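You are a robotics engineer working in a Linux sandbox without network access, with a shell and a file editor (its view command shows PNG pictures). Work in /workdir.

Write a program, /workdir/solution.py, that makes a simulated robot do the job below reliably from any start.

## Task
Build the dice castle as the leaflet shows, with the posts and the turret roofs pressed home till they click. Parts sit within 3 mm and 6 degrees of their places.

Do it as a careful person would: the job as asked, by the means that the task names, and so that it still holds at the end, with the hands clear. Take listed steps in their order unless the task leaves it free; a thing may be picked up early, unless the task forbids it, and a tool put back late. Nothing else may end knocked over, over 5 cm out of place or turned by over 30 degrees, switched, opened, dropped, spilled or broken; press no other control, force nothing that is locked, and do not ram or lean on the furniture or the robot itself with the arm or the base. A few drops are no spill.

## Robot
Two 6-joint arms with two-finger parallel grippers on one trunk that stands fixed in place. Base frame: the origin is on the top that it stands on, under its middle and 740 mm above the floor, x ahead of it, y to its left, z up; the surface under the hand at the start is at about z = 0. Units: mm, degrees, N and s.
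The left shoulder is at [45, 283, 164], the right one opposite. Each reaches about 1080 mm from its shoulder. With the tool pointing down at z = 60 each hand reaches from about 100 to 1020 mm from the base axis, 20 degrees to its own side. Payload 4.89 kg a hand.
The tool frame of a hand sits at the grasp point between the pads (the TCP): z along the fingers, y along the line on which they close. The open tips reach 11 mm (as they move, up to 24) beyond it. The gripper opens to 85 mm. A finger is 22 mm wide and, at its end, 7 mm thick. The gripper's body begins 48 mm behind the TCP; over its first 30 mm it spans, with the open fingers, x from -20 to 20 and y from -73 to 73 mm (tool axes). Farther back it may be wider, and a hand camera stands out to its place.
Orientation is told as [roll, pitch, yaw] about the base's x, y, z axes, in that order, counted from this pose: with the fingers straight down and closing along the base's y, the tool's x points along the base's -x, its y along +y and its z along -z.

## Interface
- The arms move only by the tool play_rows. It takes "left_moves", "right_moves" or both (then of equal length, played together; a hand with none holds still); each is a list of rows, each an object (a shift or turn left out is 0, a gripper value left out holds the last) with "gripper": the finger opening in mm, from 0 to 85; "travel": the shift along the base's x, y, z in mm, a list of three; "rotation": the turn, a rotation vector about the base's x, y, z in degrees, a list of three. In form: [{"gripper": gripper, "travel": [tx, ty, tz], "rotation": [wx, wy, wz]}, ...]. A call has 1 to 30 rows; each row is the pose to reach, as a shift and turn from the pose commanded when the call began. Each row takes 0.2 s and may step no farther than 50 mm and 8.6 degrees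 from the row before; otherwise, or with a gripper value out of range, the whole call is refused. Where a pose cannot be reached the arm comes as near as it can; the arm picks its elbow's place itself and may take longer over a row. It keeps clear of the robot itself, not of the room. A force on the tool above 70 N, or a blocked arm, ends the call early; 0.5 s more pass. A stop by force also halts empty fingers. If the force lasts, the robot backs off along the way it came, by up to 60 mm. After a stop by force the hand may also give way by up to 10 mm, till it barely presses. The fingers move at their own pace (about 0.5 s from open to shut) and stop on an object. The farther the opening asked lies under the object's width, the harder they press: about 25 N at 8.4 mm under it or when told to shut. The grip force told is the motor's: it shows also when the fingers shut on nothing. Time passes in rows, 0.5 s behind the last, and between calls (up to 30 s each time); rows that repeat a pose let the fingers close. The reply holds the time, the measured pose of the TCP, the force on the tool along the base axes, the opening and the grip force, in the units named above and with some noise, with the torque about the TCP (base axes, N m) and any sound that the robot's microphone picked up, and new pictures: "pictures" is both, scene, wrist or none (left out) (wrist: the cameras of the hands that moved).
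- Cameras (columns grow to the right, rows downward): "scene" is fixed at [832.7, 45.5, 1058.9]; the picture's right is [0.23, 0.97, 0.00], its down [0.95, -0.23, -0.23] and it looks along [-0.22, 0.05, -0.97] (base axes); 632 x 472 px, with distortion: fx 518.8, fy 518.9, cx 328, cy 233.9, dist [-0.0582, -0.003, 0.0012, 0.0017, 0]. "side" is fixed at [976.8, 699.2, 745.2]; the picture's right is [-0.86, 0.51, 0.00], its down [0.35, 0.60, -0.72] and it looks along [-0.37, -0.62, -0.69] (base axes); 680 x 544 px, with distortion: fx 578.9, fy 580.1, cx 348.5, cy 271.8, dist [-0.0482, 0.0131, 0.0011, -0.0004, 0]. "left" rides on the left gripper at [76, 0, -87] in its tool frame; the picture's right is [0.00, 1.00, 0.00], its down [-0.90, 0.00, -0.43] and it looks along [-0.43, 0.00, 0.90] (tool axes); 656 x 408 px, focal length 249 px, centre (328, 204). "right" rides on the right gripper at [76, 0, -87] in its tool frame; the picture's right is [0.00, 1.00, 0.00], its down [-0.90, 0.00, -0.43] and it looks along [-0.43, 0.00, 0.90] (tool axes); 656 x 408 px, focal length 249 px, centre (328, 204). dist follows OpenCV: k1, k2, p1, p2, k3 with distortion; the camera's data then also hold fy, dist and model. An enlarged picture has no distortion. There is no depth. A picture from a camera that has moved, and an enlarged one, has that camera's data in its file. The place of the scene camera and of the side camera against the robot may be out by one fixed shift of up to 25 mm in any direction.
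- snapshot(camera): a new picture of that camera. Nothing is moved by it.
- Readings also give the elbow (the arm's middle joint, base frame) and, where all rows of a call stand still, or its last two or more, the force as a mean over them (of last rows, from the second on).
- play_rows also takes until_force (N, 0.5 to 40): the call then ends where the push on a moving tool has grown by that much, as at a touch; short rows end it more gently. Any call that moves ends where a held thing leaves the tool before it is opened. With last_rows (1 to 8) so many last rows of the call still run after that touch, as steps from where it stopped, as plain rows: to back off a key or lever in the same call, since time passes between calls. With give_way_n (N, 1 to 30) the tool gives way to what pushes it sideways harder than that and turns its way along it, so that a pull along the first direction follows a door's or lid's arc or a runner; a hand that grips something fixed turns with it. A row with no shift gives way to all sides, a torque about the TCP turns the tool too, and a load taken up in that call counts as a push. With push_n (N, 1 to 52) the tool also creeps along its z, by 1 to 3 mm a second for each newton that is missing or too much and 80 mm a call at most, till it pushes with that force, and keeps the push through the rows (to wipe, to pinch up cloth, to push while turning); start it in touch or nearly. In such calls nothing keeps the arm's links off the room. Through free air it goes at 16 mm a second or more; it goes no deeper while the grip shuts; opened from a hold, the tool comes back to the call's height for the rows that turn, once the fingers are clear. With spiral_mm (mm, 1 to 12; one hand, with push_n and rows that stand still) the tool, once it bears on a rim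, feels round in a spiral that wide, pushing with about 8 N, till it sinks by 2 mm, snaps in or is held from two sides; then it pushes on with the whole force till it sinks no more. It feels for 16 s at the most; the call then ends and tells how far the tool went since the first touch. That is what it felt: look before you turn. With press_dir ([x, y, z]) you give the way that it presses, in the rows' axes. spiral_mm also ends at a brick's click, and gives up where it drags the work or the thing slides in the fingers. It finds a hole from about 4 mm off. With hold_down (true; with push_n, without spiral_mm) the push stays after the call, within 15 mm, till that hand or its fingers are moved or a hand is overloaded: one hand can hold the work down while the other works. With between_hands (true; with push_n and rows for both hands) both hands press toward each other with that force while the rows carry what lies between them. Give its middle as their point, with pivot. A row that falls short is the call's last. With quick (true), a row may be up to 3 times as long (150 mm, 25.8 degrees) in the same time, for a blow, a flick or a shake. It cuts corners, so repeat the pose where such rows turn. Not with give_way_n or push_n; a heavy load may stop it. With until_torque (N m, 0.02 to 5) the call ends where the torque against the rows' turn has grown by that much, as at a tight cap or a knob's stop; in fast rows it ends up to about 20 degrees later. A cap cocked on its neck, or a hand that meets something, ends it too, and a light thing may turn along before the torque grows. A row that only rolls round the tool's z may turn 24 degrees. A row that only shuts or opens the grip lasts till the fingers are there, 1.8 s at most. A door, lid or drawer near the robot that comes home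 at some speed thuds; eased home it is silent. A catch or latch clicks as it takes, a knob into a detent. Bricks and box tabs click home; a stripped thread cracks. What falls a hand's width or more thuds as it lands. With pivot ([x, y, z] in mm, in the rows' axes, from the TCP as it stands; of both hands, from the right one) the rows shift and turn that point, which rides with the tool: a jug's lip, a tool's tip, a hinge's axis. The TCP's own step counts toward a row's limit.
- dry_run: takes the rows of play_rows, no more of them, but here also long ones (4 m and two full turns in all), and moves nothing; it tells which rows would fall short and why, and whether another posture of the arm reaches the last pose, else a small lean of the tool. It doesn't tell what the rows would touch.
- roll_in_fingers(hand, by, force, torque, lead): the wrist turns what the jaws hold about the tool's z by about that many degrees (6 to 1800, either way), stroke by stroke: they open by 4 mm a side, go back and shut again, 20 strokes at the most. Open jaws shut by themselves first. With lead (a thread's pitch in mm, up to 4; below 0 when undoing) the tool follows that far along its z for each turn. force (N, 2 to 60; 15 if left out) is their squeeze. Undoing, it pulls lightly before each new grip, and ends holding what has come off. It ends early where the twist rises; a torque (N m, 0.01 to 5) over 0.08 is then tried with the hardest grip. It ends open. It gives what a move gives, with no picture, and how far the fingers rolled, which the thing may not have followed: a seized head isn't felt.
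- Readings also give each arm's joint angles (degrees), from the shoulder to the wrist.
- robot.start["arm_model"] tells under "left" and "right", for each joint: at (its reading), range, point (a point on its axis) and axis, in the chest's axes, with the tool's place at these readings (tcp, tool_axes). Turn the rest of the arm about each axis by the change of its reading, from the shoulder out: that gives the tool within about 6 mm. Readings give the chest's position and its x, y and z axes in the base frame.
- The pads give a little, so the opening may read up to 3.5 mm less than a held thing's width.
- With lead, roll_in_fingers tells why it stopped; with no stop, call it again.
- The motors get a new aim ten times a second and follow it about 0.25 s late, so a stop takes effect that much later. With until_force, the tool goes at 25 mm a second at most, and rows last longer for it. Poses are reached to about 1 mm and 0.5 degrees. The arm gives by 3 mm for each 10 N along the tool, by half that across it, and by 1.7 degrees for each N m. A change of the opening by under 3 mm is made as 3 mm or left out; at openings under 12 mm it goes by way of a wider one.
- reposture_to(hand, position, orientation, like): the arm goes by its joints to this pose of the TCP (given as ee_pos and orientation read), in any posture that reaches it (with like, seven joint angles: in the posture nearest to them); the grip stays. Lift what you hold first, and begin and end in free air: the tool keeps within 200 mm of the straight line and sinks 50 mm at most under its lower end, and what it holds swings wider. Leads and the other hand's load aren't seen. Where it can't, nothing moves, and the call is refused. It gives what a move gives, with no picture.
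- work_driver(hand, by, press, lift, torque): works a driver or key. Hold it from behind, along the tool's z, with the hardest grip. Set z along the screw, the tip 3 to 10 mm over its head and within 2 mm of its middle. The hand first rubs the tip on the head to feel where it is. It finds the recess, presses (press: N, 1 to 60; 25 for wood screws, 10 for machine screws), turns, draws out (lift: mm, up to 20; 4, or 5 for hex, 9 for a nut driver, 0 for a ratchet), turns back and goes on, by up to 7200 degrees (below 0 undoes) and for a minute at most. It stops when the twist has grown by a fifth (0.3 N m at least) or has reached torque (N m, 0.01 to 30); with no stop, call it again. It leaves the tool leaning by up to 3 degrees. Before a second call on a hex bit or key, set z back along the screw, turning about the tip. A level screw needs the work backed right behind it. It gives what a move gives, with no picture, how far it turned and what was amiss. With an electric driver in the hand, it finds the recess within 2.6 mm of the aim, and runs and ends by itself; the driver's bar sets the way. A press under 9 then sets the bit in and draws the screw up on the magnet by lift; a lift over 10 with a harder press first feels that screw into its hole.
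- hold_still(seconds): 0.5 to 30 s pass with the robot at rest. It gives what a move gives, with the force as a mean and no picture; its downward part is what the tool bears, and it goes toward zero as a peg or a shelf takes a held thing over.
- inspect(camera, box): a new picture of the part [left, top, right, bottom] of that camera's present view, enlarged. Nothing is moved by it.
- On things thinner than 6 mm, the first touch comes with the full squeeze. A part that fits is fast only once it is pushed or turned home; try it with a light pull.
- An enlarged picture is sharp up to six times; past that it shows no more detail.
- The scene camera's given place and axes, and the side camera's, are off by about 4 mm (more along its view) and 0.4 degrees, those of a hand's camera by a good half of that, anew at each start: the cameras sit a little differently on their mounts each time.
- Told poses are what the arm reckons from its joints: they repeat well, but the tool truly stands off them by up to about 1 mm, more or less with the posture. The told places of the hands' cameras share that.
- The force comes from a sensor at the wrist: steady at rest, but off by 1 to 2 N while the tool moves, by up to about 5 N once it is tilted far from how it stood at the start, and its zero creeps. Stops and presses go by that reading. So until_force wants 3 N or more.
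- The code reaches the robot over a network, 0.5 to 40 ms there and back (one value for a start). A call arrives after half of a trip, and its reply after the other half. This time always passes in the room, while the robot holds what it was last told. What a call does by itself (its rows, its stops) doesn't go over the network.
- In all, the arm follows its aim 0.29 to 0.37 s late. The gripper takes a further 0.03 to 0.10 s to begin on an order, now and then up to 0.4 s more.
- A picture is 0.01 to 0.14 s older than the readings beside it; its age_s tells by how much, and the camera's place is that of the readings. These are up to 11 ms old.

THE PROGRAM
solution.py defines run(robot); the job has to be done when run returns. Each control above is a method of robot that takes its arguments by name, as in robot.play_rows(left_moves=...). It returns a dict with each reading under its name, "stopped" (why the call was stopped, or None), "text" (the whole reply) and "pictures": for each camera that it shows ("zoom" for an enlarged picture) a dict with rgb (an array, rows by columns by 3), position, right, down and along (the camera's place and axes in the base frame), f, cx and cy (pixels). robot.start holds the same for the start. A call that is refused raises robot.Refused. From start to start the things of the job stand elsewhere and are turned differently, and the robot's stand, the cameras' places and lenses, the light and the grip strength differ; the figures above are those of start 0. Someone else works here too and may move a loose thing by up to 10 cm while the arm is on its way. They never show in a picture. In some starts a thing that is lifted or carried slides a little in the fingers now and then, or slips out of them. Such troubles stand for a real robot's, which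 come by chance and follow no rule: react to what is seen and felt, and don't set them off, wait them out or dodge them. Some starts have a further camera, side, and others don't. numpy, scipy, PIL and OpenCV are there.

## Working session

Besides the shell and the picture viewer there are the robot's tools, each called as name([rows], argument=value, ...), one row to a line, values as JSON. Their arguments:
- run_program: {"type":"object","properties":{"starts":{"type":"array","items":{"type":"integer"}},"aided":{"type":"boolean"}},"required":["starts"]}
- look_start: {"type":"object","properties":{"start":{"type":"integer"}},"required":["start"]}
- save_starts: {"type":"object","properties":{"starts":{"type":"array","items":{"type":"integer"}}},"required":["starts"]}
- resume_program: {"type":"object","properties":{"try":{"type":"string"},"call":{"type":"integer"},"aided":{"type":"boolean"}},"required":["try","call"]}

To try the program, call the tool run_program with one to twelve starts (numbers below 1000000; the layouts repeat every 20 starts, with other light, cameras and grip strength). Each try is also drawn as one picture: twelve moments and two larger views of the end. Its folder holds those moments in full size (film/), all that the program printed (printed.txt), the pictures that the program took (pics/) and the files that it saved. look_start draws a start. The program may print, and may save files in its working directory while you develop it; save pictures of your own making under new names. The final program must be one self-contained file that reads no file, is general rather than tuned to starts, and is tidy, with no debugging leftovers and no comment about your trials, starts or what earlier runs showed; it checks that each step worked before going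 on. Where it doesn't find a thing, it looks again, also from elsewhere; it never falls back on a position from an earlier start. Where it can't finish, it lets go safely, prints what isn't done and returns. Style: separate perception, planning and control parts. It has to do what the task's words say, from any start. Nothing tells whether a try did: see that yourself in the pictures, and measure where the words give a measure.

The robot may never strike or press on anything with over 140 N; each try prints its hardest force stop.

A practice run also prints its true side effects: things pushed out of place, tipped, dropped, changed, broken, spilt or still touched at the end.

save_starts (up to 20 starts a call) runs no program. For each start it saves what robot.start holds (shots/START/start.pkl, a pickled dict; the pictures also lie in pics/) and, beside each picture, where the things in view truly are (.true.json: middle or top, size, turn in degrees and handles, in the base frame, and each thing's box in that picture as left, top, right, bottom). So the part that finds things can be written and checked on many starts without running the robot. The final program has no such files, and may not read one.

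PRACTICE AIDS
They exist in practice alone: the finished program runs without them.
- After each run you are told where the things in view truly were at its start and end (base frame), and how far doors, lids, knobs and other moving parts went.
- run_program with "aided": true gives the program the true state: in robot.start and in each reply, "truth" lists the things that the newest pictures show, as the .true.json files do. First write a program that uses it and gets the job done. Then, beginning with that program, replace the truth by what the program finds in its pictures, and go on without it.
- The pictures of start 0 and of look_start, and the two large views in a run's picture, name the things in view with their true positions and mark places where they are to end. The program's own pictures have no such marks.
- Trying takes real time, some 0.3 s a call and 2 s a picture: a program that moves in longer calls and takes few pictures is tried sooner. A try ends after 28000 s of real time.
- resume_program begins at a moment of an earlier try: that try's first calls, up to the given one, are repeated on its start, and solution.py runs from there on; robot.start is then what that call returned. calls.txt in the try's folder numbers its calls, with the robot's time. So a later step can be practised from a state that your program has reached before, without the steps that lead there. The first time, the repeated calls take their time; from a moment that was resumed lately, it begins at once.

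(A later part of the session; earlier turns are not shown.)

```bash
cd /workdir; cat dev/r5.py; cat dev/resume.txt; wc -l src/*.py
```

```text
def run(robot):
    B,resumed=builder_for(robot); crew=B.crew; sc=B.scene; link=crew.link
    arm=crew.arms['right']; F=lambda: np.array(arm.reading('wrist_force')); ref=[None]
    def step(d,label):
        r=robot.play_rows(right_moves=[{'travel':[float(v) for v in d]}]*3); link.readings=r
        h=[l for l in r['text'].split('\n') if l.startswith('heard')]
        log(label,np.round(arm.pose[:3,3]-ref[0],1),F(),*h)
    def measure(post):
        views=crew.look_round(apply(post.pose,post.shape.vertices),(20,290),190,25,without=[post],arms=[arm])
        for v in views:
            own=Fit([sc.castle[0]],spread(2,.4),[v],sc.castle[1:]); v.camera=inverse(own.motion)@v.camera
        Fit([post],spread(1,1),views,[t for t in sc.castle if t is not post])
    post=sc.castle[4]
    tool=shift(*post.pose[:3,3])@shift(-22,0,100+24)@HAND_DOWN
    crew.travel(arm,shift(z=50)@tool,0); arm.line(tool); ref[0]=tool[:3,3]
    step([0,0,0],'start')
    for i in range(14): step(.7*X,'side')
    for i in range(7): step(-1.4*X,'back')
    arm.back_off(); measure(post)
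    post=sc.castle[5]; hold=[h for h in holds(POST) if h.cost==0][0]
    tool=min((post.pose@s@hold.tool for s in POST.symmetries),key=lambda t:gap_between(t,HAND_DOWN)[1])
    crew.travel(arm,shift(z=50)@tool,30); arm.line(tool); arm.grip(0); ref[0]=tool[:3,3]
    for i in range(7): step(.8*Z,'pull')
    for i in range(13): step(-1.3*Z,'push')
    for i in range(4): step(2.5*Z,'ease')
    arm.let_go()
/workdir/runs/012_start8/state_5.pkl
    84 src/a_geometry.py
   122 src/b_shapes.py
   165 src/c_kit.py
   293 src/d_fit.py
   313 src/e_find.py
   237 src/f_plan.py
   218 src/g_choose.py
   178 src/h_control.py
   132 src/i_job.py
   149 src/j_survey.py
   130 src/k_fetch.py
   152 src/l_fit.py
   116 src/m_build.py
  2289 total
```

resume_program(try="012_start8", call=148)

```text
start 8: the program ran to its end; ended at 399 s after 58 calls; force stops 0; side effects: none; picture: runs/014_start8/film.png
truly, at the start (base frame, mm): dice ramp middle [578.0, -106.0, 26.0], turned 90.0 degrees; battlement ring middle [622.0, 1.0, 19.0], turned -102.0 degrees; gate wall middle [501.0, 325.0, 56.0], turned 90.0 degrees; plain wall middle [501.0, 425.0, 56.0], turned 90.0 degrees; window wall middle [530.0, 509.0, 62.0], turned -180.0 degrees; window wall middle [530.0, 569.0, 62.0], turned -180.0 degrees; orange baffle middle [634.0, 325.0, 46.0], turned 90.0 degrees; yellow baffle middle [631.0, 435.0, 58.0], turned 90.0 degrees; banner middle [730.0, 335.0, 44.0], turned 90.0 degrees; banner middle [730.0, 435.0, 44.0], turned 90.0 degrees; corner post middle [500.0, 55.0, 71.0], turned 90.0 degrees; corner post middle [500.0, -10.0, 71.0], turned 90.0 degrees; corner post middle [500.0, -75.0, 71.0], turned 90.0 degrees; corner post middle [500.0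, -140.0, 71.0], turned 90.0 degrees; turret roof middle [638.0, -95.0, 14.0], turned -179.0 degrees; turret roof middle [730.0, -5.0, 23.0], turned 90.0 degrees
truly, at the end (base frame, mm): dice ramp middle [584.0, 185.0, 29.0], turned 90.0 degrees; battlement ring middle [622.0, 1.0, 19.0], turned -102.0 degrees; gate wall middle [502.0, 325.0, 56.0], turned 90.0 degrees; plain wall middle [502.0, 425.0, 56.0], turned 90.0 degrees; window wall middle [530.0, 508.0, 62.0], turned -180.0 degrees; window wall middle [530.0, 568.0, 62.0], turned -180.0 degrees; orange baffle middle [634.0, 325.0, 46.0], turned 90.0 degrees; yellow baffle middle [631.0, 435.0, 58.0], turned 90.0 degrees; banner middle [730.0, 335.0, 44.0], turned 90.0 degrees; banner middle [730.0, 435.0, 44.0], turned 90.0 degrees; corner post middle [620.0, 222.0, 75.0], turned 90.0 degrees; corner post middle [548.0, 222.0, 75.0], turned 90.0 degrees; corner post middle [548.0, 150.0, 75.0], turned 90.0 degrees; corner post middle [620.0, 150.0, 75.0], turned 90.0 degrees; turret roof middle [638.0, -96.0, 14.0], turned -179.0 degrees; turret roof middle [730.0, -5.0, 23.0], turned 90.0 degrees
```

```bash
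cd /workdir; cat runs/014_start8/log.txt | cut -c1-200; ls runs/014_start8
```

```text
[  164] start [ 0.3 -0.  -0.1] [0.  0.2 0.6]
[  165] side [ 0.3 -0.  -0.2] [0.1 0.1 0.6]
[  166] side [ 1.5  0.1 -0.4] [ 0.2 -0.1  0.4]
[  166] side [ 2.3  0.2 -0.6] [0.  0.1 0.8]
[  167] side [ 2.3  0.2 -0.6] [-0.2 -0.3  0.8]
[  167] side [ 3.3  0.4 -0.7] [ 0.1 -0.1  0.5]
[  168] side [ 4.4  0.3 -0.6] [-0.1 -0.1  0.2] heard: pop
[  170] side [ 4.9  0.6 -0.3] [-0.1 -0.3 -0.1]
[  171] side [ 6.   0.8 -0.8] [0.1 0.  0. ]
[  172] side [ 6.   0.8 -0.8] [ 0.2 -0.1 -0.2]
[  174] side [ 7.5  0.4 -0.6] [0.2 0.  0. ]
[  175] side [ 7.5  0.4 -0.5] [ 0.1 -0.1  0. ]
[  176] side [ 8.3  0.6 -0.6] [ 0.  -0.2  0. ]
[  178] side [ 9.3  0.8 -0.7] [ 0.1 -0.2  0. ]
[  179] side [ 9.3  0.8 -0.7] [ 0.3 -0.2  0.2]
[  180] back [ 8.3  0.4 -0.6] [-0.1 -0.3  0.1]
[  182] back [ 7.2  0.3 -0.6] [ 0.2 -0.3 -0.2]
[  183] back [ 6.4  0.2 -0.6] [ 0.5 -0.3  0.4]
[  184] back [ 4.  -0.2  0.3] [0.1 0.2 0. ]
[  184] back [3.  0.6 0.2] [ 0.6 -0.1  0.1]
[  185] back [2.1 0.5 0.1] [0.7 0.  0.3]
[  185] back [-0.1 -0.1  0.2] [ 0.4  0.  -0.3]
[  189]    fit1 measure base v1 sup0.77 d[ 1.4  3.5 -0.2  0.4 -0.   0.7] sd[0.2 0.7 0.5 0.2 0.2 0.2]
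[  189]    fit2 measure post v1 sup0.88 d[ 0.2 -1.9 -0.1 -1.   0.2  0.3] sd[0.2 0.5 0.2 0.5 0.2 0.4]
[  196] pull [ 0.4 -0.2  0.4] [ 0.6 -0.4 -0.2]
[  198] pull [-0.4  0.5  1.2] [ 0.3  0.1 -1.6]
[  199] pull [ 0.1 -0.   2.6] [ 0.4  0.  -4.5]
[  200] pull [0.2 0.3 2.9] [ 0.2 -0.1 -4.2]
[  201] pull [0.4 0.4 3.5] [ 0.2  0.1 -4.3]
[  202] pull [-0.7  0.6  4.6] [ 0.2  0.1 -4.8]
[  202] pull [-0.4  0.4  5.6] [-0.3  0.  -4.7]
[  203] push [-0.3  0.6  4.2] [-0.1  0.  -4.3]
[  204] push [-0.  -0.3  2.9] [ 0.1  0.1 -4. ]
[  205] push [0.2 0.1 1.6] [ 0.   0.1 -3.5]
[  207] push [0.2 0.3 1.6] [0.  0.3 2.6] heard: pop
[  209] push [0.2 0.4 1.5] [0.  0.1 4.7]
[  211] push [0.3 0.4 1.5] [-0.2 -0.1  6.5]
[  213] push [0.2 0.5 1.4] [-0.5 -0.3  9.7]
[  214] push [0.4 0.6 1.4] [-0.8 -0.6 11.7]
[  216] push [0.4 0.5 1.3] [-0.6 -0.3 13.1]
[  218] push [-0.   0.6  1.3] [-0.1 -0.5 14.4]
[  220] push [0.6 0.7 0.4] [ 1.3  0.3 16.5] heard: snap
[  222] push [0.5 0.6 0.4] [ 1.   2.  17.9]
[  223] push [0.5 0.6 0.4] [ 0.8  1.8 19.5]
[  225] ease [0.4 0.7 0.4] [ 0.4 -0.3 16.1]
[  226] ease [0.4 0.6 0.4] [ 1.4  2.3 12. ]
[  228] ease [0.4 0.7 0.3] [1.5 0.7 7. ]
[  230] ease [0.3 0.5 0.4] [3.1 3.4 0.5]
calls.txt
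film
film.png
fit001.jpg
fit002.jpg
log.txt
pics
printed.txt
solution.py
```

```bash
cd /workdir; cat src/a_geometry.py src/b_shapes.py src/c_kit.py
```

```text
"""Builds the dice castle with two arms and their hand cameras.

Parts of this file: geometry, the kit's shapes, perception, planning, control, the job.
Poses are 4x4 matrices in the robot's base frame; units are mm, degrees, N and s.
"""
import collections
import functools
import itertools

import cv2
import numpy as np
from scipy import ndimage
from scipy.optimize import least_squares, linear_sum_assignment
from scipy.spatial import ConvexHull, cKDTree
from scipy.spatial.distance import cdist
from scipy.spatial.transform import Rotation


# ======================================================================================
# Geometry
# ======================================================================================

X, Y, Z = np.eye(3)


def frame(position=(0, 0, 0), axes=None):
    pose = np.eye(4)
    pose[:3, 3] = position
    if axes is not None:
        pose[:3, :3] = axes
    return pose


def shift(x=0.0, y=0.0, z=0.0):
    return frame((x, y, z))


def turn(axis, degrees=1.0):
    """Rotation about an axis through the origin; the axis' length scales the angle."""
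    return frame(axes=cv2.Rodrigues(np.radians(degrees) * np.asarray(axis, float))[0])


def inverse(pose):
    return frame(-pose[:3, :3].T @ pose[:3, 3], pose[:3, :3].T)


def apply(pose, points):
    return np.asarray(points, float) @ pose[:3, :3].T + pose[:3, 3]


def unit(vector):
    vector = np.asarray(vector, float)
    return vector / np.maximum(np.linalg.norm(vector, axis=-1, keepdims=True), 1e-12)


def turn_between(start, end):
    """Rotation vector (degrees, base axes) that takes one pose's axes to another's."""
    return Rotation.from_matrix(end[:3, :3] @ start[:3, :3].T).as_rotvec(degrees=True)


def angle_between(a, b):
    return float(np.degrees(np.arccos(np.clip(unit(a) @ unit(b), -1, 1))))


def gap_between(a, b):
    """Distance and angle between two poses."""
    return float(np.linalg.norm(a[:3, 3] - b[:3, 3])), float(np.linalg.norm(turn_between(a, b)))


def blend(start, end, share):
    pose = turn(turn_between(start, end), share) @ start
    pose[:3, 3] = start[:3, 3] + share * (end[:3, 3] - start[:3, 3])
    return pose


def align(source, target):
    """The smallest rotation that takes one direction to another."""
    axis = np.cross(source, target)
    if np.linalg.norm(axis) < 1e-9:
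        axis = np.cross(source, X if abs(unit(source)[0]) < 0.9 else Y)
    return turn(unit(axis), angle_between(source, target))


HAND_DOWN = turn(Y, 180)


# ======================================================================================
# Shapes: unions of convex solids
# ======================================================================================

class Solid:
    """A convex piece of one colour."""

    def __init__(self, points, paint):
        hull = ConvexHull(points)
        self.paint = paint
        self.points, self.triangles = hull.points, hull.simplices
        self.vertices = hull.points[hull.vertices]
        self.planes = np.unique(np.round(hull.equations, 5), axis=0)
        self.edges = []
        for i, (corners, neighbours) in enumerate(zip(hull.simplices, hull.neighbors)):
            for k, j in enumerate(neighbours):
                normals = hull.equations[[i, j], :3]
                if j > i and normals[0] @ normals[1] < 0.9999:
                    self.edges.append((*hull.points[np.delete(corners, k)], *normals))


def box(xs, ys, zs, paint="grey"):
    return Solid(np.array(list(itertools.product(xs, ys, zs)), float), paint)


def slab(outline, ys, paint):
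    """An outline of (x, z) points drawn out along y."""
    return Solid(np.array([(x, y, z) for x, z in outline for y in ys], float), paint)


def circle(radius, x=0.0, y=0.0, z=0.0, sides=32):
    angle = np.arange(sides) * 2 * np.pi / sides
    return np.column_stack([x + radius * np.cos(angle), y + radius * np.sin(angle), np.full(sides, z)])


def square(half, x=0.0, y=0.0, z=0.0):
    return np.array([(x + i * half, y + j * half, z) for i, j in ((1, 1), (-1, 1), (-1, -1), (1, -1))])


def lathe(profile, paint="grey", x=0.0, y=0.0, sides=32):
    """A round solid from (radius, z) points."""
    return Solid(np.vstack([circle(radius, x, y, z, sides) for radius, z in profile]), paint)


Edges = collections.namedtuple("Edges", "point along left right inward rounded paint")


class Shape:
    """A thing's solids, the outlines of its holes, and points sampled on its edges and skin."""

    EDGE_STEP = 1.5

    def __init__(self, solids, holes=(), skin_step=4.0):
        self.solids = solids
        self.vertices = np.vstack([solid.vertices for solid in solids])
        self.low, self.high = self.vertices.min(axis=0), self.vertices.max(axis=0)
        self.centre = (self.low + self.high) / 2
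        self.radius = float(np.linalg.norm(self.vertices - self.centre, axis=1).max())
        self.planes = np.vstack([solid.planes for solid in solids])
        self.first_plane = np.cumsum([0] + [len(solid.planes) for solid in solids[:-1]])
        self.holes, self.skin_step = holes, skin_step

    def depth(self, points):
        """How far points lie outside (above 0) or inside (below 0); never more than the true distance."""
        heights = points @ self.planes[:, :3].T + self.planes[:, 3]
        return np.maximum.reduceat(heights, self.first_plane, axis=-1).min(axis=-1)

    def clearance(self, points, cap):
        points = points[np.all((points > self.low - cap) & (points < self.high + cap), axis=1)]
        return min(cap, float(self.depth(points).min())) if len(points) else cap

    def edges(self):
        lines = [(*edge, -unit(edge[2] + edge[3]), solid.paint) for solid in self.solids for edge in solid.edges]
        for loop in self.holes:
            lines += [(a, b, Z, -Z, unit((a + b) / 2 - loop.mean(axis=0)), self.solids[0].paint)
                      for a, b in zip(loop, np.roll(loop, 1, axis=0))]
        rows, paints, carried = [], [], 0.0
        for a, b, left, right, inward, paint in lines:
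            carried += np.linalg.norm(b - a) / self.EDGE_STEP
            count, carried = int(carried), carried % 1
            for share in (np.arange(count) + 0.5) / max(count, 1):
                rows.append((a + share * (b - a), unit(b - a), left, right, inward))
                paints.append(paint)
        point, along, left, right, inward = np.array(rows).transpose(1, 0, 2)
        rounded = np.sum(left * right, axis=1) > np.cos(np.radians(13))
        # An edge of one solid is no edge of the whole where other solids bury it or run flush with it.
        angle = (np.arange(36) + 0.27) * np.pi / 18
        ring = (np.cos(angle)[:, None, None] * inward + np.sin(angle)[:, None, None] * np.cross(along, inward))
        filled = sum(self.depth(point + 0.1 * probe) < 0 for probe in ring)
        is_hole = np.sum(left * right, axis=1) < -0.999
        keep = is_hole | np.where(rounded, filled < 20, (np.abs(filled - 18) > 1) & (filled < 35))
        return Edges(*(values[keep] for values in (point, along, left, right, inward, rounded, np.array(paints))))

    def skin(self):
        points = [self.vertices]
        for solid in self.solids:
            for corners in solid.points[solid.triangles]:
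                steps = int(np.ptp(corners, axis=0).max() / self.skin_step * 1.5) + 1
                i, j = np.triu_indices(steps + 1)
                points.append(np.column_stack([i, j - i, steps - j]) @ corners / steps)
        points = np.vstack(points)
        return points[np.unique(np.round(points / self.skin_step), axis=0, return_index=True)[1]]

    def hides(self, points, eye):
        """Which points (in the shape's frame) the shape covers, seen from the eye."""
        hidden = np.zeros(len(points), bool)
        rays = eye - points
        share = np.clip(np.sum((self.centre - points) * rays, axis=1) / np.sum(rays * rays, axis=1), 0, 1)
        near = np.linalg.norm(points + share[:, None] * rays - self.centre, axis=1) < self.radius + 1
        if near.any():
            normals = self.planes[:, :3].T.astype(np.float32)
            height = points[near].astype(np.float32) @ normals + (self.planes[:, 3] + 0.06).astype(np.float32)
            rate = rays[near].astype(np.float32) @ normals
            reach = -height / np.where(np.abs(rate) < 1e-6, np.float32(1e-6), rate)
            enter = np.maximum.reduceat(np.where(rate <= -1e-6, reach, 0), self.first_plane, axis=1)
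            leave = np.minimum.reduceat(np.where(rate > -1e-6, reach, 1), self.first_plane, axis=1)
            hidden[near] = np.any(np.maximum(enter, 0) < np.minimum(leave, 1), axis=1)
        return hidden


# ======================================================================================
# The kit: its parts, where the leaflet puts them, and how each can be held
# ======================================================================================
# A part's origin is the point that comes to rest on its seat; z is up, x is toward the tray.

CORNERS = [(-36, -36), (-36, 36), (36, -36), (36, 36)]
SOCKETS = [(133.6, -47.5, 9), (133.6, 47.5, 9)]
BASE_HEIGHT, POCKET_DEPTH, MAT_THICKNESS = 14, 10, 6
POST_HEIGHT, LOW_WALL, HIGH_WALL, TURRET_HEIGHT, STAND_HEIGHT = 112, 100, 111, 18, 62
LEAFLET_WIDTH, LEAFLET_LENGTH, LEAFLET_LEAN, LEAFLET_FOOT = 420, 300, 60, 7


def base_shape():
    heights = (-BASE_HEIGHT, 7)
    solids = [box((-50, 50), (-52, 52), (-BASE_HEIGHT, 0)), box((133.5, 138), (-52, 52), heights),
              box((50, 138), (-52, 52), (-BASE_HEIGHT, -9), "felt")]
    for x, y, z in SOCKETS:
        solids += [box((50, 138), (y, np.sign(y) * 52), heights), lathe([(9, -BASE_HEIGHT), (9, z)], x=x, y=y)]
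    return Shape(solids, [square(25.5)] + [square(5.2, *at) for at in CORNERS] + [circle(3.4, *at) for at in SOCKETS])


def post_shape():
    solids = [box((-4, 4), (-4, 4), (0, POST_HEIGHT)),
              Solid(np.vstack([square(5), square(5, z=-8.5), square(4, z=-10)]), "grey"),
              lathe([(3.7, POST_HEIGHT), (3.7, 114.5), (1.6, 120)])]
    grooves = ((2, 0), (2, POST_HEIGHT - 3.5), (2.9, POST_HEIGHT))
    rib = np.array([(x, y, z) for groove, z in grooves for x in (groove, 8) for y in (groove, 8)])
    return Shape(solids + [Solid(rib * (i, j, 1), "grey") for i in (-1, 1) for j in (-1, 1)])


def wall_shape(height, gate=0, prints=()):
    def sheet(left, right, foot, top):
        outline = [(x, z) for x in (-1.5, 1.5) for z in (foot or 2, top)] + [(x, foot) for x in (-0.5, 0.5)]
        return slab(outline, (left, right), "pale")
    legs = [sheet(side * 20, side * 31.5, 0, gate) for side in (-1, 1)] if gate else []
    marks = [Solid(np.array([(x, side * y, z) for x in (-1.7, 1.7) for side in (-1, 1) for y, z in outline]), paint)
             for paint, outline in prints]
    return Shape([sheet(-31.5, 31.5, gate, height)] + legs + marks)


def baffle_shape(drop, paint):
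    outlines = [[(-5, 0), (5, 0), (5, 11), (-5, 11)],
                [(-5, 0), (-2, 0), (-2, -10), (-4.2, -12.6), (-5, -12.6)],
                [(2, 0), (5, 0), (5, -drop - 3.3), (2, -drop - 1.9)],
                [(5, -drop), (5, -drop - 3.3), (38, -drop - 15.4), (38, -drop - 18.7)]]
    return Shape([slab(outline, (-27, 27), paint) for outline in outlines])


def ring_shape():
    solids = []
    for x, y in CORNERS:
        solids += [lathe([(11, 0), (11, TURRET_HEIGHT)], x=x, y=y),
                   lathe([(3.3, TURRET_HEIGHT), (3.3, 23), (2, 25)], x=x, y=y)]
    pieces = [((-36, 36), (0, 12))] + [((middle - 4, middle + 4), (12, 18)) for middle in (-16, 0, 16)]
    for across, (along, heights) in itertools.product(((-43, -34), (34, 43)), pieces):
        solids += [box(along, across, heights), box(across, along, heights)]
    return Shape(solids)


def roof_shape():
    return Shape([lathe([(11.5, 0), (11.5, 10)], "red"), lathe([(12.5, 10), (1.3, 33.2)], "red")], [circle(3.8)])


def banner_shape():
    flag = [(x, y, z) for x in (-2.5, 2.5) for y, z in ((0, 29.5), (10, 37), (-10, 37), (10, 61), (-10, 61))]
    return Shape([lathe([(3, 0), (3, -10.5), (2.2, -12)], "yellow"), lathe([(6.5, 0), (6.5, 15)], "yellow"),
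                  lathe([(2, 15), (2, 64)], "yellow"), Solid(np.array(flag, float), "blue")])


def on_leaflet(across, up):
    """Points of the leaflet's leaning board, from the table under the middle of its lower edge."""
    lean = np.radians(LEAFLET_LEAN)
    return np.multiply.outer(across, Y) + np.multiply.outer(up, (-np.cos(lean), 0, np.sin(lean))) + LEAFLET_FOOT * Z


def leaflet_shape():
    corners = on_leaflet(np.array([-0.5, -0.5, 0.5, 0.5]) * LEAFLET_WIDTH, np.array([0, 1, 0, 1]) * LEAFLET_LENGTH)
    return Shape([Solid(np.vstack([corners, corners - 3 * X]), "paper")], skin_step=8)


# Where a part can be held: the middle between the pads, the line on which they close, the part's width there,
# the best direction for the fingers to point in, and how far the tips may reach beyond the middle (best first).
Grip = collections.namedtuple("Grip", "middle closing width pointing depths")


class Kind:
    """A sort of thing: its shape, the directions that can point down when it lies loose, how many turns about z
    leave it the same, its grips (best first), the holder that it may stand in, and the lean from which it rights
    itself when let go."""

    def __init__(self, name, shape, lies, turns=1, grips=(), holder=None, rights=0):
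        self.name, self.shape, self.turns, self.grips, self.rights = name, shape, turns, grips, rights
        self.paint, self.holder = shape.solids[0].paint, holder and Shape([holder])
        self.rests = [(align(unit(down), -Z), shape) for down in lies]
        if holder:
            self.rests.append((np.eye(4), Shape(shape.solids + [holder], shape.holes)))
        self.slender = bool(holder) and len(lies) == 1
        self.symmetries = [turn(Z, 360 * i / turns) for i in range(turns)]


def wall_kind(name, height, **features):
    grips = [Grip((0, 0, height - 10), X, 3, -Z, (10,)), Grip((0, 0, 45), Y, 63, X, (8, 0.6))]
    return Kind(name, wall_shape(height, **features), [X], 2, grips, box((-5, 5), (-36, 36), (0, 16), "pale"))


def baffle_kind(paint, drop):
    grips = [Grip((0, 0, 3), X, 10, -Z, (8,)), Grip((8, 0, -drop), Y, 54, -X, (6, 0)),
             Grip((28, 0, -drop - 12.4), unit((0.42, 0, 0.91)), 3, unit((-0.91, 0, 0.42)), (6,))]
    lies = [(-np.sin(angle), 0, -np.cos(angle)) for angle in np.radians([30, 45, 60, 74, 90, 180, 210, 235])]
    return Kind(paint + " baffle", baffle_shape(drop, paint), lies + [Y, -Y], 1, grips, STAND_PLATE)


STAND_PLATE = box((-1.5, 1.5), (-31.5, 31.5), (-STAND_HEIGHT, 0), "pale")
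STAND = Kind("stand", Shape([STAND_PLATE]), [-Z], 2)
LEAFLET = Kind("leaflet", leaflet_shape(), [-Z])
BASE = Kind("base", base_shape(), [-Z])
RAMP = Kind("ramp", Shape([slab([(25, 0), (25, 10), (-20, 40), (-25, 40), (-25, 0)], (-25, 25), "brown")]),
            [-Z, -X, Y, -Y, (30, 0, 45)], 1,
            [Grip((-8, 0, 22), Y, 50, -Z, (8, 3)), Grip((0, 0, 8), X, 50, -Z, (5,)),
             Grip((-20, 0, 20), Z, 40, X, (4,))])
POST = Kind("post", post_shape(), [X], 4, [Grip((0, 0, z), Y, 16, -Z, (12, 5, 0)) for z in (100, 65, 30)],
            box((-10, 10), (-10, 10), (-10, 0), "pale"))
GATE = wall_kind("gate wall", LOW_WALL, gate=36,
                 prints=[("blue", [(0, 54.5), (9, 66), (9, 83)]), ("grey", [(22, 36), (22, 42.5)])])
PLAIN = wall_kind("plain wall", LOW_WALL)
WINDOW = wall_kind("window wall", HIGH_WALL, prints=[("grey", [(6.5, 57), (6.5, 82), (4.6, 86.5), (0, 88.5)])])
ORANGE, YELLOW = baffle_kind("orange", 35.4), baffle_kind("yellow", 11.6)
RING = Kind("ring", ring_shape(), [-Z, Z], 4, [Grip((38.5, 0, 10), X, 9, -Z, (7,))])
ROOF = Kind("roof", roof_shape(), [-Z, (23.2, 0, 11.2)], 24, [Grip((0, 0, 10), Y, 25, -Z, (7, 4))], rights=28)
BANNER = Kind("banner", banner_shape(), [X], 2,
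              [Grip((0, 0, 54), X, 5, -Z, (11,)), Grip((0, 0, 9), Y, 13, X, (5,)), Grip((0, 0, 50), Y, 20, X, (3,))],
              lathe([(9, -12), (9, 0)], "pale"))


class Thing:
    stands = False      # whether it is in its holder
    examined = False    # whether it has been looked at from close by

    def __init__(self, kind, pose, shape=None):
        self.kind, self.pose, self.shape = kind, pose, shape or kind.shape

    @property
    def centre(self):
        return apply(self.pose, self.shape.centre)

    def __iter__(self):
        return iter((self.shape, self.pose))


# A part's seat in the base's frame, the kind of part that guides it there, how far it slides down from its first
# contact, and whether it clicks home.
Step = collections.namedtuple("Step", "kind seat guide travel clicks", defaults=(False,))
STEPS = [
    Step(RAMP, shift(z=-POCKET_DEPTH), BASE, POCKET_DEPTH),
    *(Step(POST, shift(x, y), BASE, 10, True) for x, y in CORNERS),
    Step(PLAIN, shift(-36), POST, 120), Step(GATE, shift(36), POST, 120),
    *(Step(WINDOW, shift(y=y) @ turn(Z, 90), POST, 120) for y in (-36, 36)),
    Step(ORANGE, shift(35.7, 0, LOW_WALL) @ turn(Z, 180), POST, 74),
    Step(YELLOW, shift(-35.7, 0, LOW_WALL), POST, 50),
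    Step(RING, shift(z=POST_HEIGHT), POST, 8),
    *(Step(ROOF, shift(x, y, POST_HEIGHT + TURRET_HEIGHT), RING, 7, True) for x, y in CORNERS),
    *(Step(BANNER, shift(*socket), BASE, 12) for socket in SOCKETS),
]
```

```bash
cd /workdir; cat runs/013_start*/log.txt | cut -c1-160 | head -150; cat dev/r4.py
```

```text
[  298] start [0 0 0] pos [-0.4 -0.3  0.6] F [-0.5  0.7  1.2]
[  298] down [ 0.   0.1 -1.2] pos [-0.4 -0.3  0.6] F [-0.6  0.4  4.5]
[  299] down [-0.   0.1 -1.2] pos [-0.3 -0.3  0.6] F [-0.7  0.1  6.4]
[  300] down [-0.   0.  -1.2] pos [-0.3 -0.3  0.6] F [-1.   0.1  8.4]
[  301] down [-0.1  0.  -1.2] pos [-0.3 -0.2  0.5] F [-1.2 -0.2 10.4]
[  302] down [-0.1  0.  -1.2] pos [-0.2 -0.2  0.5] F [-1.5 -0.4 12.3]
[  303] down [-0.1 -0.  -1.2] pos [-0.1 -0.1  0.5] F [-2.1 -0.9 15.6] heard: pop
[  304] down [-0.2 -0.1 -1.2] pos [-0.3 -0.   0.5] F [-0.6 -0.6 17.2] heard: snap
[  305] down [-0.  -0.  -1.2] pos [-0.   0.1  0.2] F [-2.  -1.2 18.8] heard: pop
[  306] down [-0.2 -0.1 -1.2] pos [-0.1  0.1 -0.1] F [-1.3 -1.5 20.4]
[  308] down [-0.1 -0.1 -1.2] pos [-0.1  0.3 -0.7] F [-1.5 -1.8 21.5]
[  309] down [-0.1 -0.2 -1.2] pos [-0.1  0.1 -0.6] F [-1.4  0.4 22.4] heard: snap
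[  309] down [-0.1  0.1 -1.2] pos [-0.1 -0.2 -2.2] F [-1.8  0.6 23.3]
[  311] down [-0.2  0.1 -1.2] pos [ 0.1 -0.  -3.3] F [-1.4 -1.7 22.4]
[  312] down [-0.1 -0.2 -1.2] pos [-0.2 -0.2 -3.3] F [ 0.5  0.5 23.4]
[  314] up [0.1 0.1 2. ] pos [ 0.1 -0.2 -3.3] F [-0.7  0.6 21.9]
[  315] up [-0.   0.1  2. ] pos [ 0.1 -0.  -3.3] F [-0.9 -1.5 18.6]
[  316] up [-0.  -0.1  2. ] pos [-0.  -0.2 -3.3] F [-0.4  1.3 14.9]
[  318] up [0.  0.2 2. ] pos [-0.  -0.  -3.3] F [ 0.  -0.7 11.3]
[  319] up [ 0.1 -0.   2. ] pos [-0.  -0.  -3.3] F [ 0.7 -0.5  7.8]
[  320] up [ 0.1 -0.   2. ] pos [-0.9 -0.2 -3.4] F [0.7 0.5 3.1] heard: pop, pop, pop
[  322] out [0.6 0.  0. ] pos [-1.  -0.2 -3.4] F [0.7 0.7 3.2]
[  323] out [0.6 0.  0. ] pos [-0.1 -0.3 -3.6] F [-0.3  0.7  3.9]
[  325] out [0.6 0.  0. ] pos [ 0.4  0.1 -3.6] F [-1.7  0.4  6. ]
[  326] out [0.6 0.  0. ] pos [ 0.4  0.1 -3.6] F [-1.5  0.3  6. ]
[  327] out [0.6 0.  0. ] pos [ 1.3 -0.1 -3.3] F [-1.3  0.2  6. ] heard: pop
[  328] back [-0.6 -0.  -0. ] pos [ 1.3 -0.1 -3.3] F [-1.4  0.3  6. ]
[  329] back [-0.6 -0.  -0. ] pos [ 0.3 -0.  -3.4] F [-0.8  0.   5.2]
[  331] back [-0.6 -0.  -0. ] pos [ 0.3 -0.  -3.4] F [-0.9  0.2  5.1]
[  332] back [-0.6 -0.  -0. ] pos [-0.7 -0.3 -3.4] F [0.2 0.4 2.9]
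[  334] back [-0.6 -0.  -0. ] pos [-0.7 -0.3 -3.4] F [0.2 0.5 3.1]
[  336] back [-0.6 -0.  -0. ] pos [-1.3 -0.  -3.5] F [0.3 0.3 3. ]
[  337] back [-0.6 -0.  -0. ] pos [-1.8 -0.1 -3.4] F [0.9 0.1 4.6]
[  338] back [-0.6 -0.  -0. ] pos [-2.4 -0.1 -3.3] F [0.8 0.2 4.5]
[  339] back [-0.6 -0.  -0. ] pos [-2.9 -0.2 -3.1] F [ 0.8 -0.1  4.6]
[  340] back [-0.6 -0.  -0. ] pos [-3.4 -0.2 -3.1] F [0.8 0.1 4.5]
[  341] home [0.6 0.  0. ] pos [-3.4 -0.2 -3.1] F [0.6 0.  4.5]
[  342] home [0.6 0.  0. ] pos [-3.  -0.1 -3.1] F [ 0.7 -0.4  4.4]
[  344] home [0.6 0.  0. ] pos [-2.3 -0.2 -3.4] F [0.8 0.3 4.3]
[  345] home [0.6 0.  0. ] pos [-1.9 -0.1 -3.5] F [ 0.8 -0.1  4.5]
[  346] home [0.6 0.  0. ] pos [-1.1 -0.  -3.3] F [0.3 0.9 2.9]
[  348] out [0.  0.6 0. ] pos [-1.1 -0.  -3.3] F [0.1 0.9 2.8]
[  349] out [0.  0.6 0. ] pos [-1.3  0.5 -3.4] F [ 0.6 -0.3  3.5]
[  351] out [0.  0.6 0. ] pos [-1.3  0.5 -3.4] F [ 0.8 -0.2  3.4]
[  352] out [0.  0.6 0. ] pos [-1.2  1.5 -3.1] F [ 0.7 -0.7  5.2]
[  353] out [0.  0.6 0. ] pos [-1.   2.5 -3.1] F [ 0.3 -0.7  5.4]
[  355] back [-0.  -0.6 -0. ] pos [-1.1  1.3 -3.2] F [ 0.5 -0.3  5.1]
[  356] back [-0.  -0.6 -0. ] pos [-1.1  1.3 -3.2] F [ 0.3 -0.4  5.2]
[  357] back [-0.  -0.6 -0. ] pos [-0.8  0.3 -3.3] F [0.  0.  5.4]
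[  359] back [-0.  -0.6 -0. ] pos [-0.8  0.3 -3.3] F [ 0.  -0.2  5. ]
[  360] back [-0.  -0.6 -0. ] pos [-0.8 -0.4 -3.4] F [-0.2  1.1  3.6]
[  362] back [-0.  -0.6 -0. ] pos [-0.8 -0.4 -3.4] F [-0.3  1.   3.4]
[  363] back [-0.  -0.6 -0. ] pos [-1.1 -1.  -3.4] F [-0.7  1.4  5.2]
[  365] back [-0.  -0.6 -0. ] pos [-1.1 -1.5 -3.3] F [-0.7  1.4  5.3]
[  366] back [-0.  -0.6 -0. ] pos [-0.9 -2.3 -3.3] F [-0.6  1.5  4.9]
[  367] back [-0.  -0.6 -0. ] pos [-0.9 -2.8 -3.2] F [-0.8  1.3  5. ]
[  368] home [0.  0.6 0. ] pos [-1.1 -2.6 -3.1] F [-0.7  1.2  5. ]
[  369] home [0.  0.6 0. ] pos [-0.8 -2.  -3.2] F [-0.2  1.3  4.9]
[  370] home [0.  0.6 0. ] pos [-0.9 -1.6 -3.2] F [-0.4  1.2  5. ]
[  371] home [0.  0.6 0. ] pos [-1.  -1.1 -3.3] F [-0.3  1.3  4.8]
[  373] home [0.  0.6 0. ] pos [-1.3 -0.5 -3.2] F [0.  1.2 5. ]
[  374]   #401 t955.8 r {} pos[617.2, 148.0, 173.9] F[0.0, 0.5, 0.3] w38.8 heard: snap 

def run(robot):
    B,resumed=builder_for(robot); crew=B.crew; sc=B.scene; link=crew.link; link.clicks=7
    roof=sc.castle[-1]; arm=crew.arms['right']
    hold=[h for h in holds(ROOF) if h.cost==0][0]
    tool=min((roof.pose@s@hold.tool for s in ROOF.symmetries),key=lambda t:gap_between(t,arm.pose)[1])
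    crew.travel(arm,shift(z=40)@tool,39); arm.line(tool); arm.grip(0)
    arm.play([arm.pose]*3)
    F=lambda: np.array(arm.reading('wrist_force'))
    def step(d,label):
        r=robot.play_rows(right_moves=[{'travel':[float(v) for v in d]}]*3); link.readings=r
        h=[l for l in r['text'].split('\n') if l.startswith('heard')]
        log(label,np.round(d,1),'pos',np.round(arm.pose[:3,3]-tool[:3,3],1),'F',F(),*h)
    F0=np.array([-.5,-.3,0])
    def null(): return np.clip((F()-F0)*.12,-.6,.6)*(1,1,0)
    step([0,0,0],'start')
    for i in range(14):
        step(null()+(0,0,-1.2),'down')
        if F()[2]>36: break
    while F()[2]>6: step(null()+(0,0,2),'up')
    for ax in (X,Y):
        for i in range(5): step(.6*ax,'out')
        for i in range(10): step(-.6*ax,'back')
        for i in range(5): step(.6*ax,'home')
    arm.let_go(); print(list(link.readings.keys()))
```

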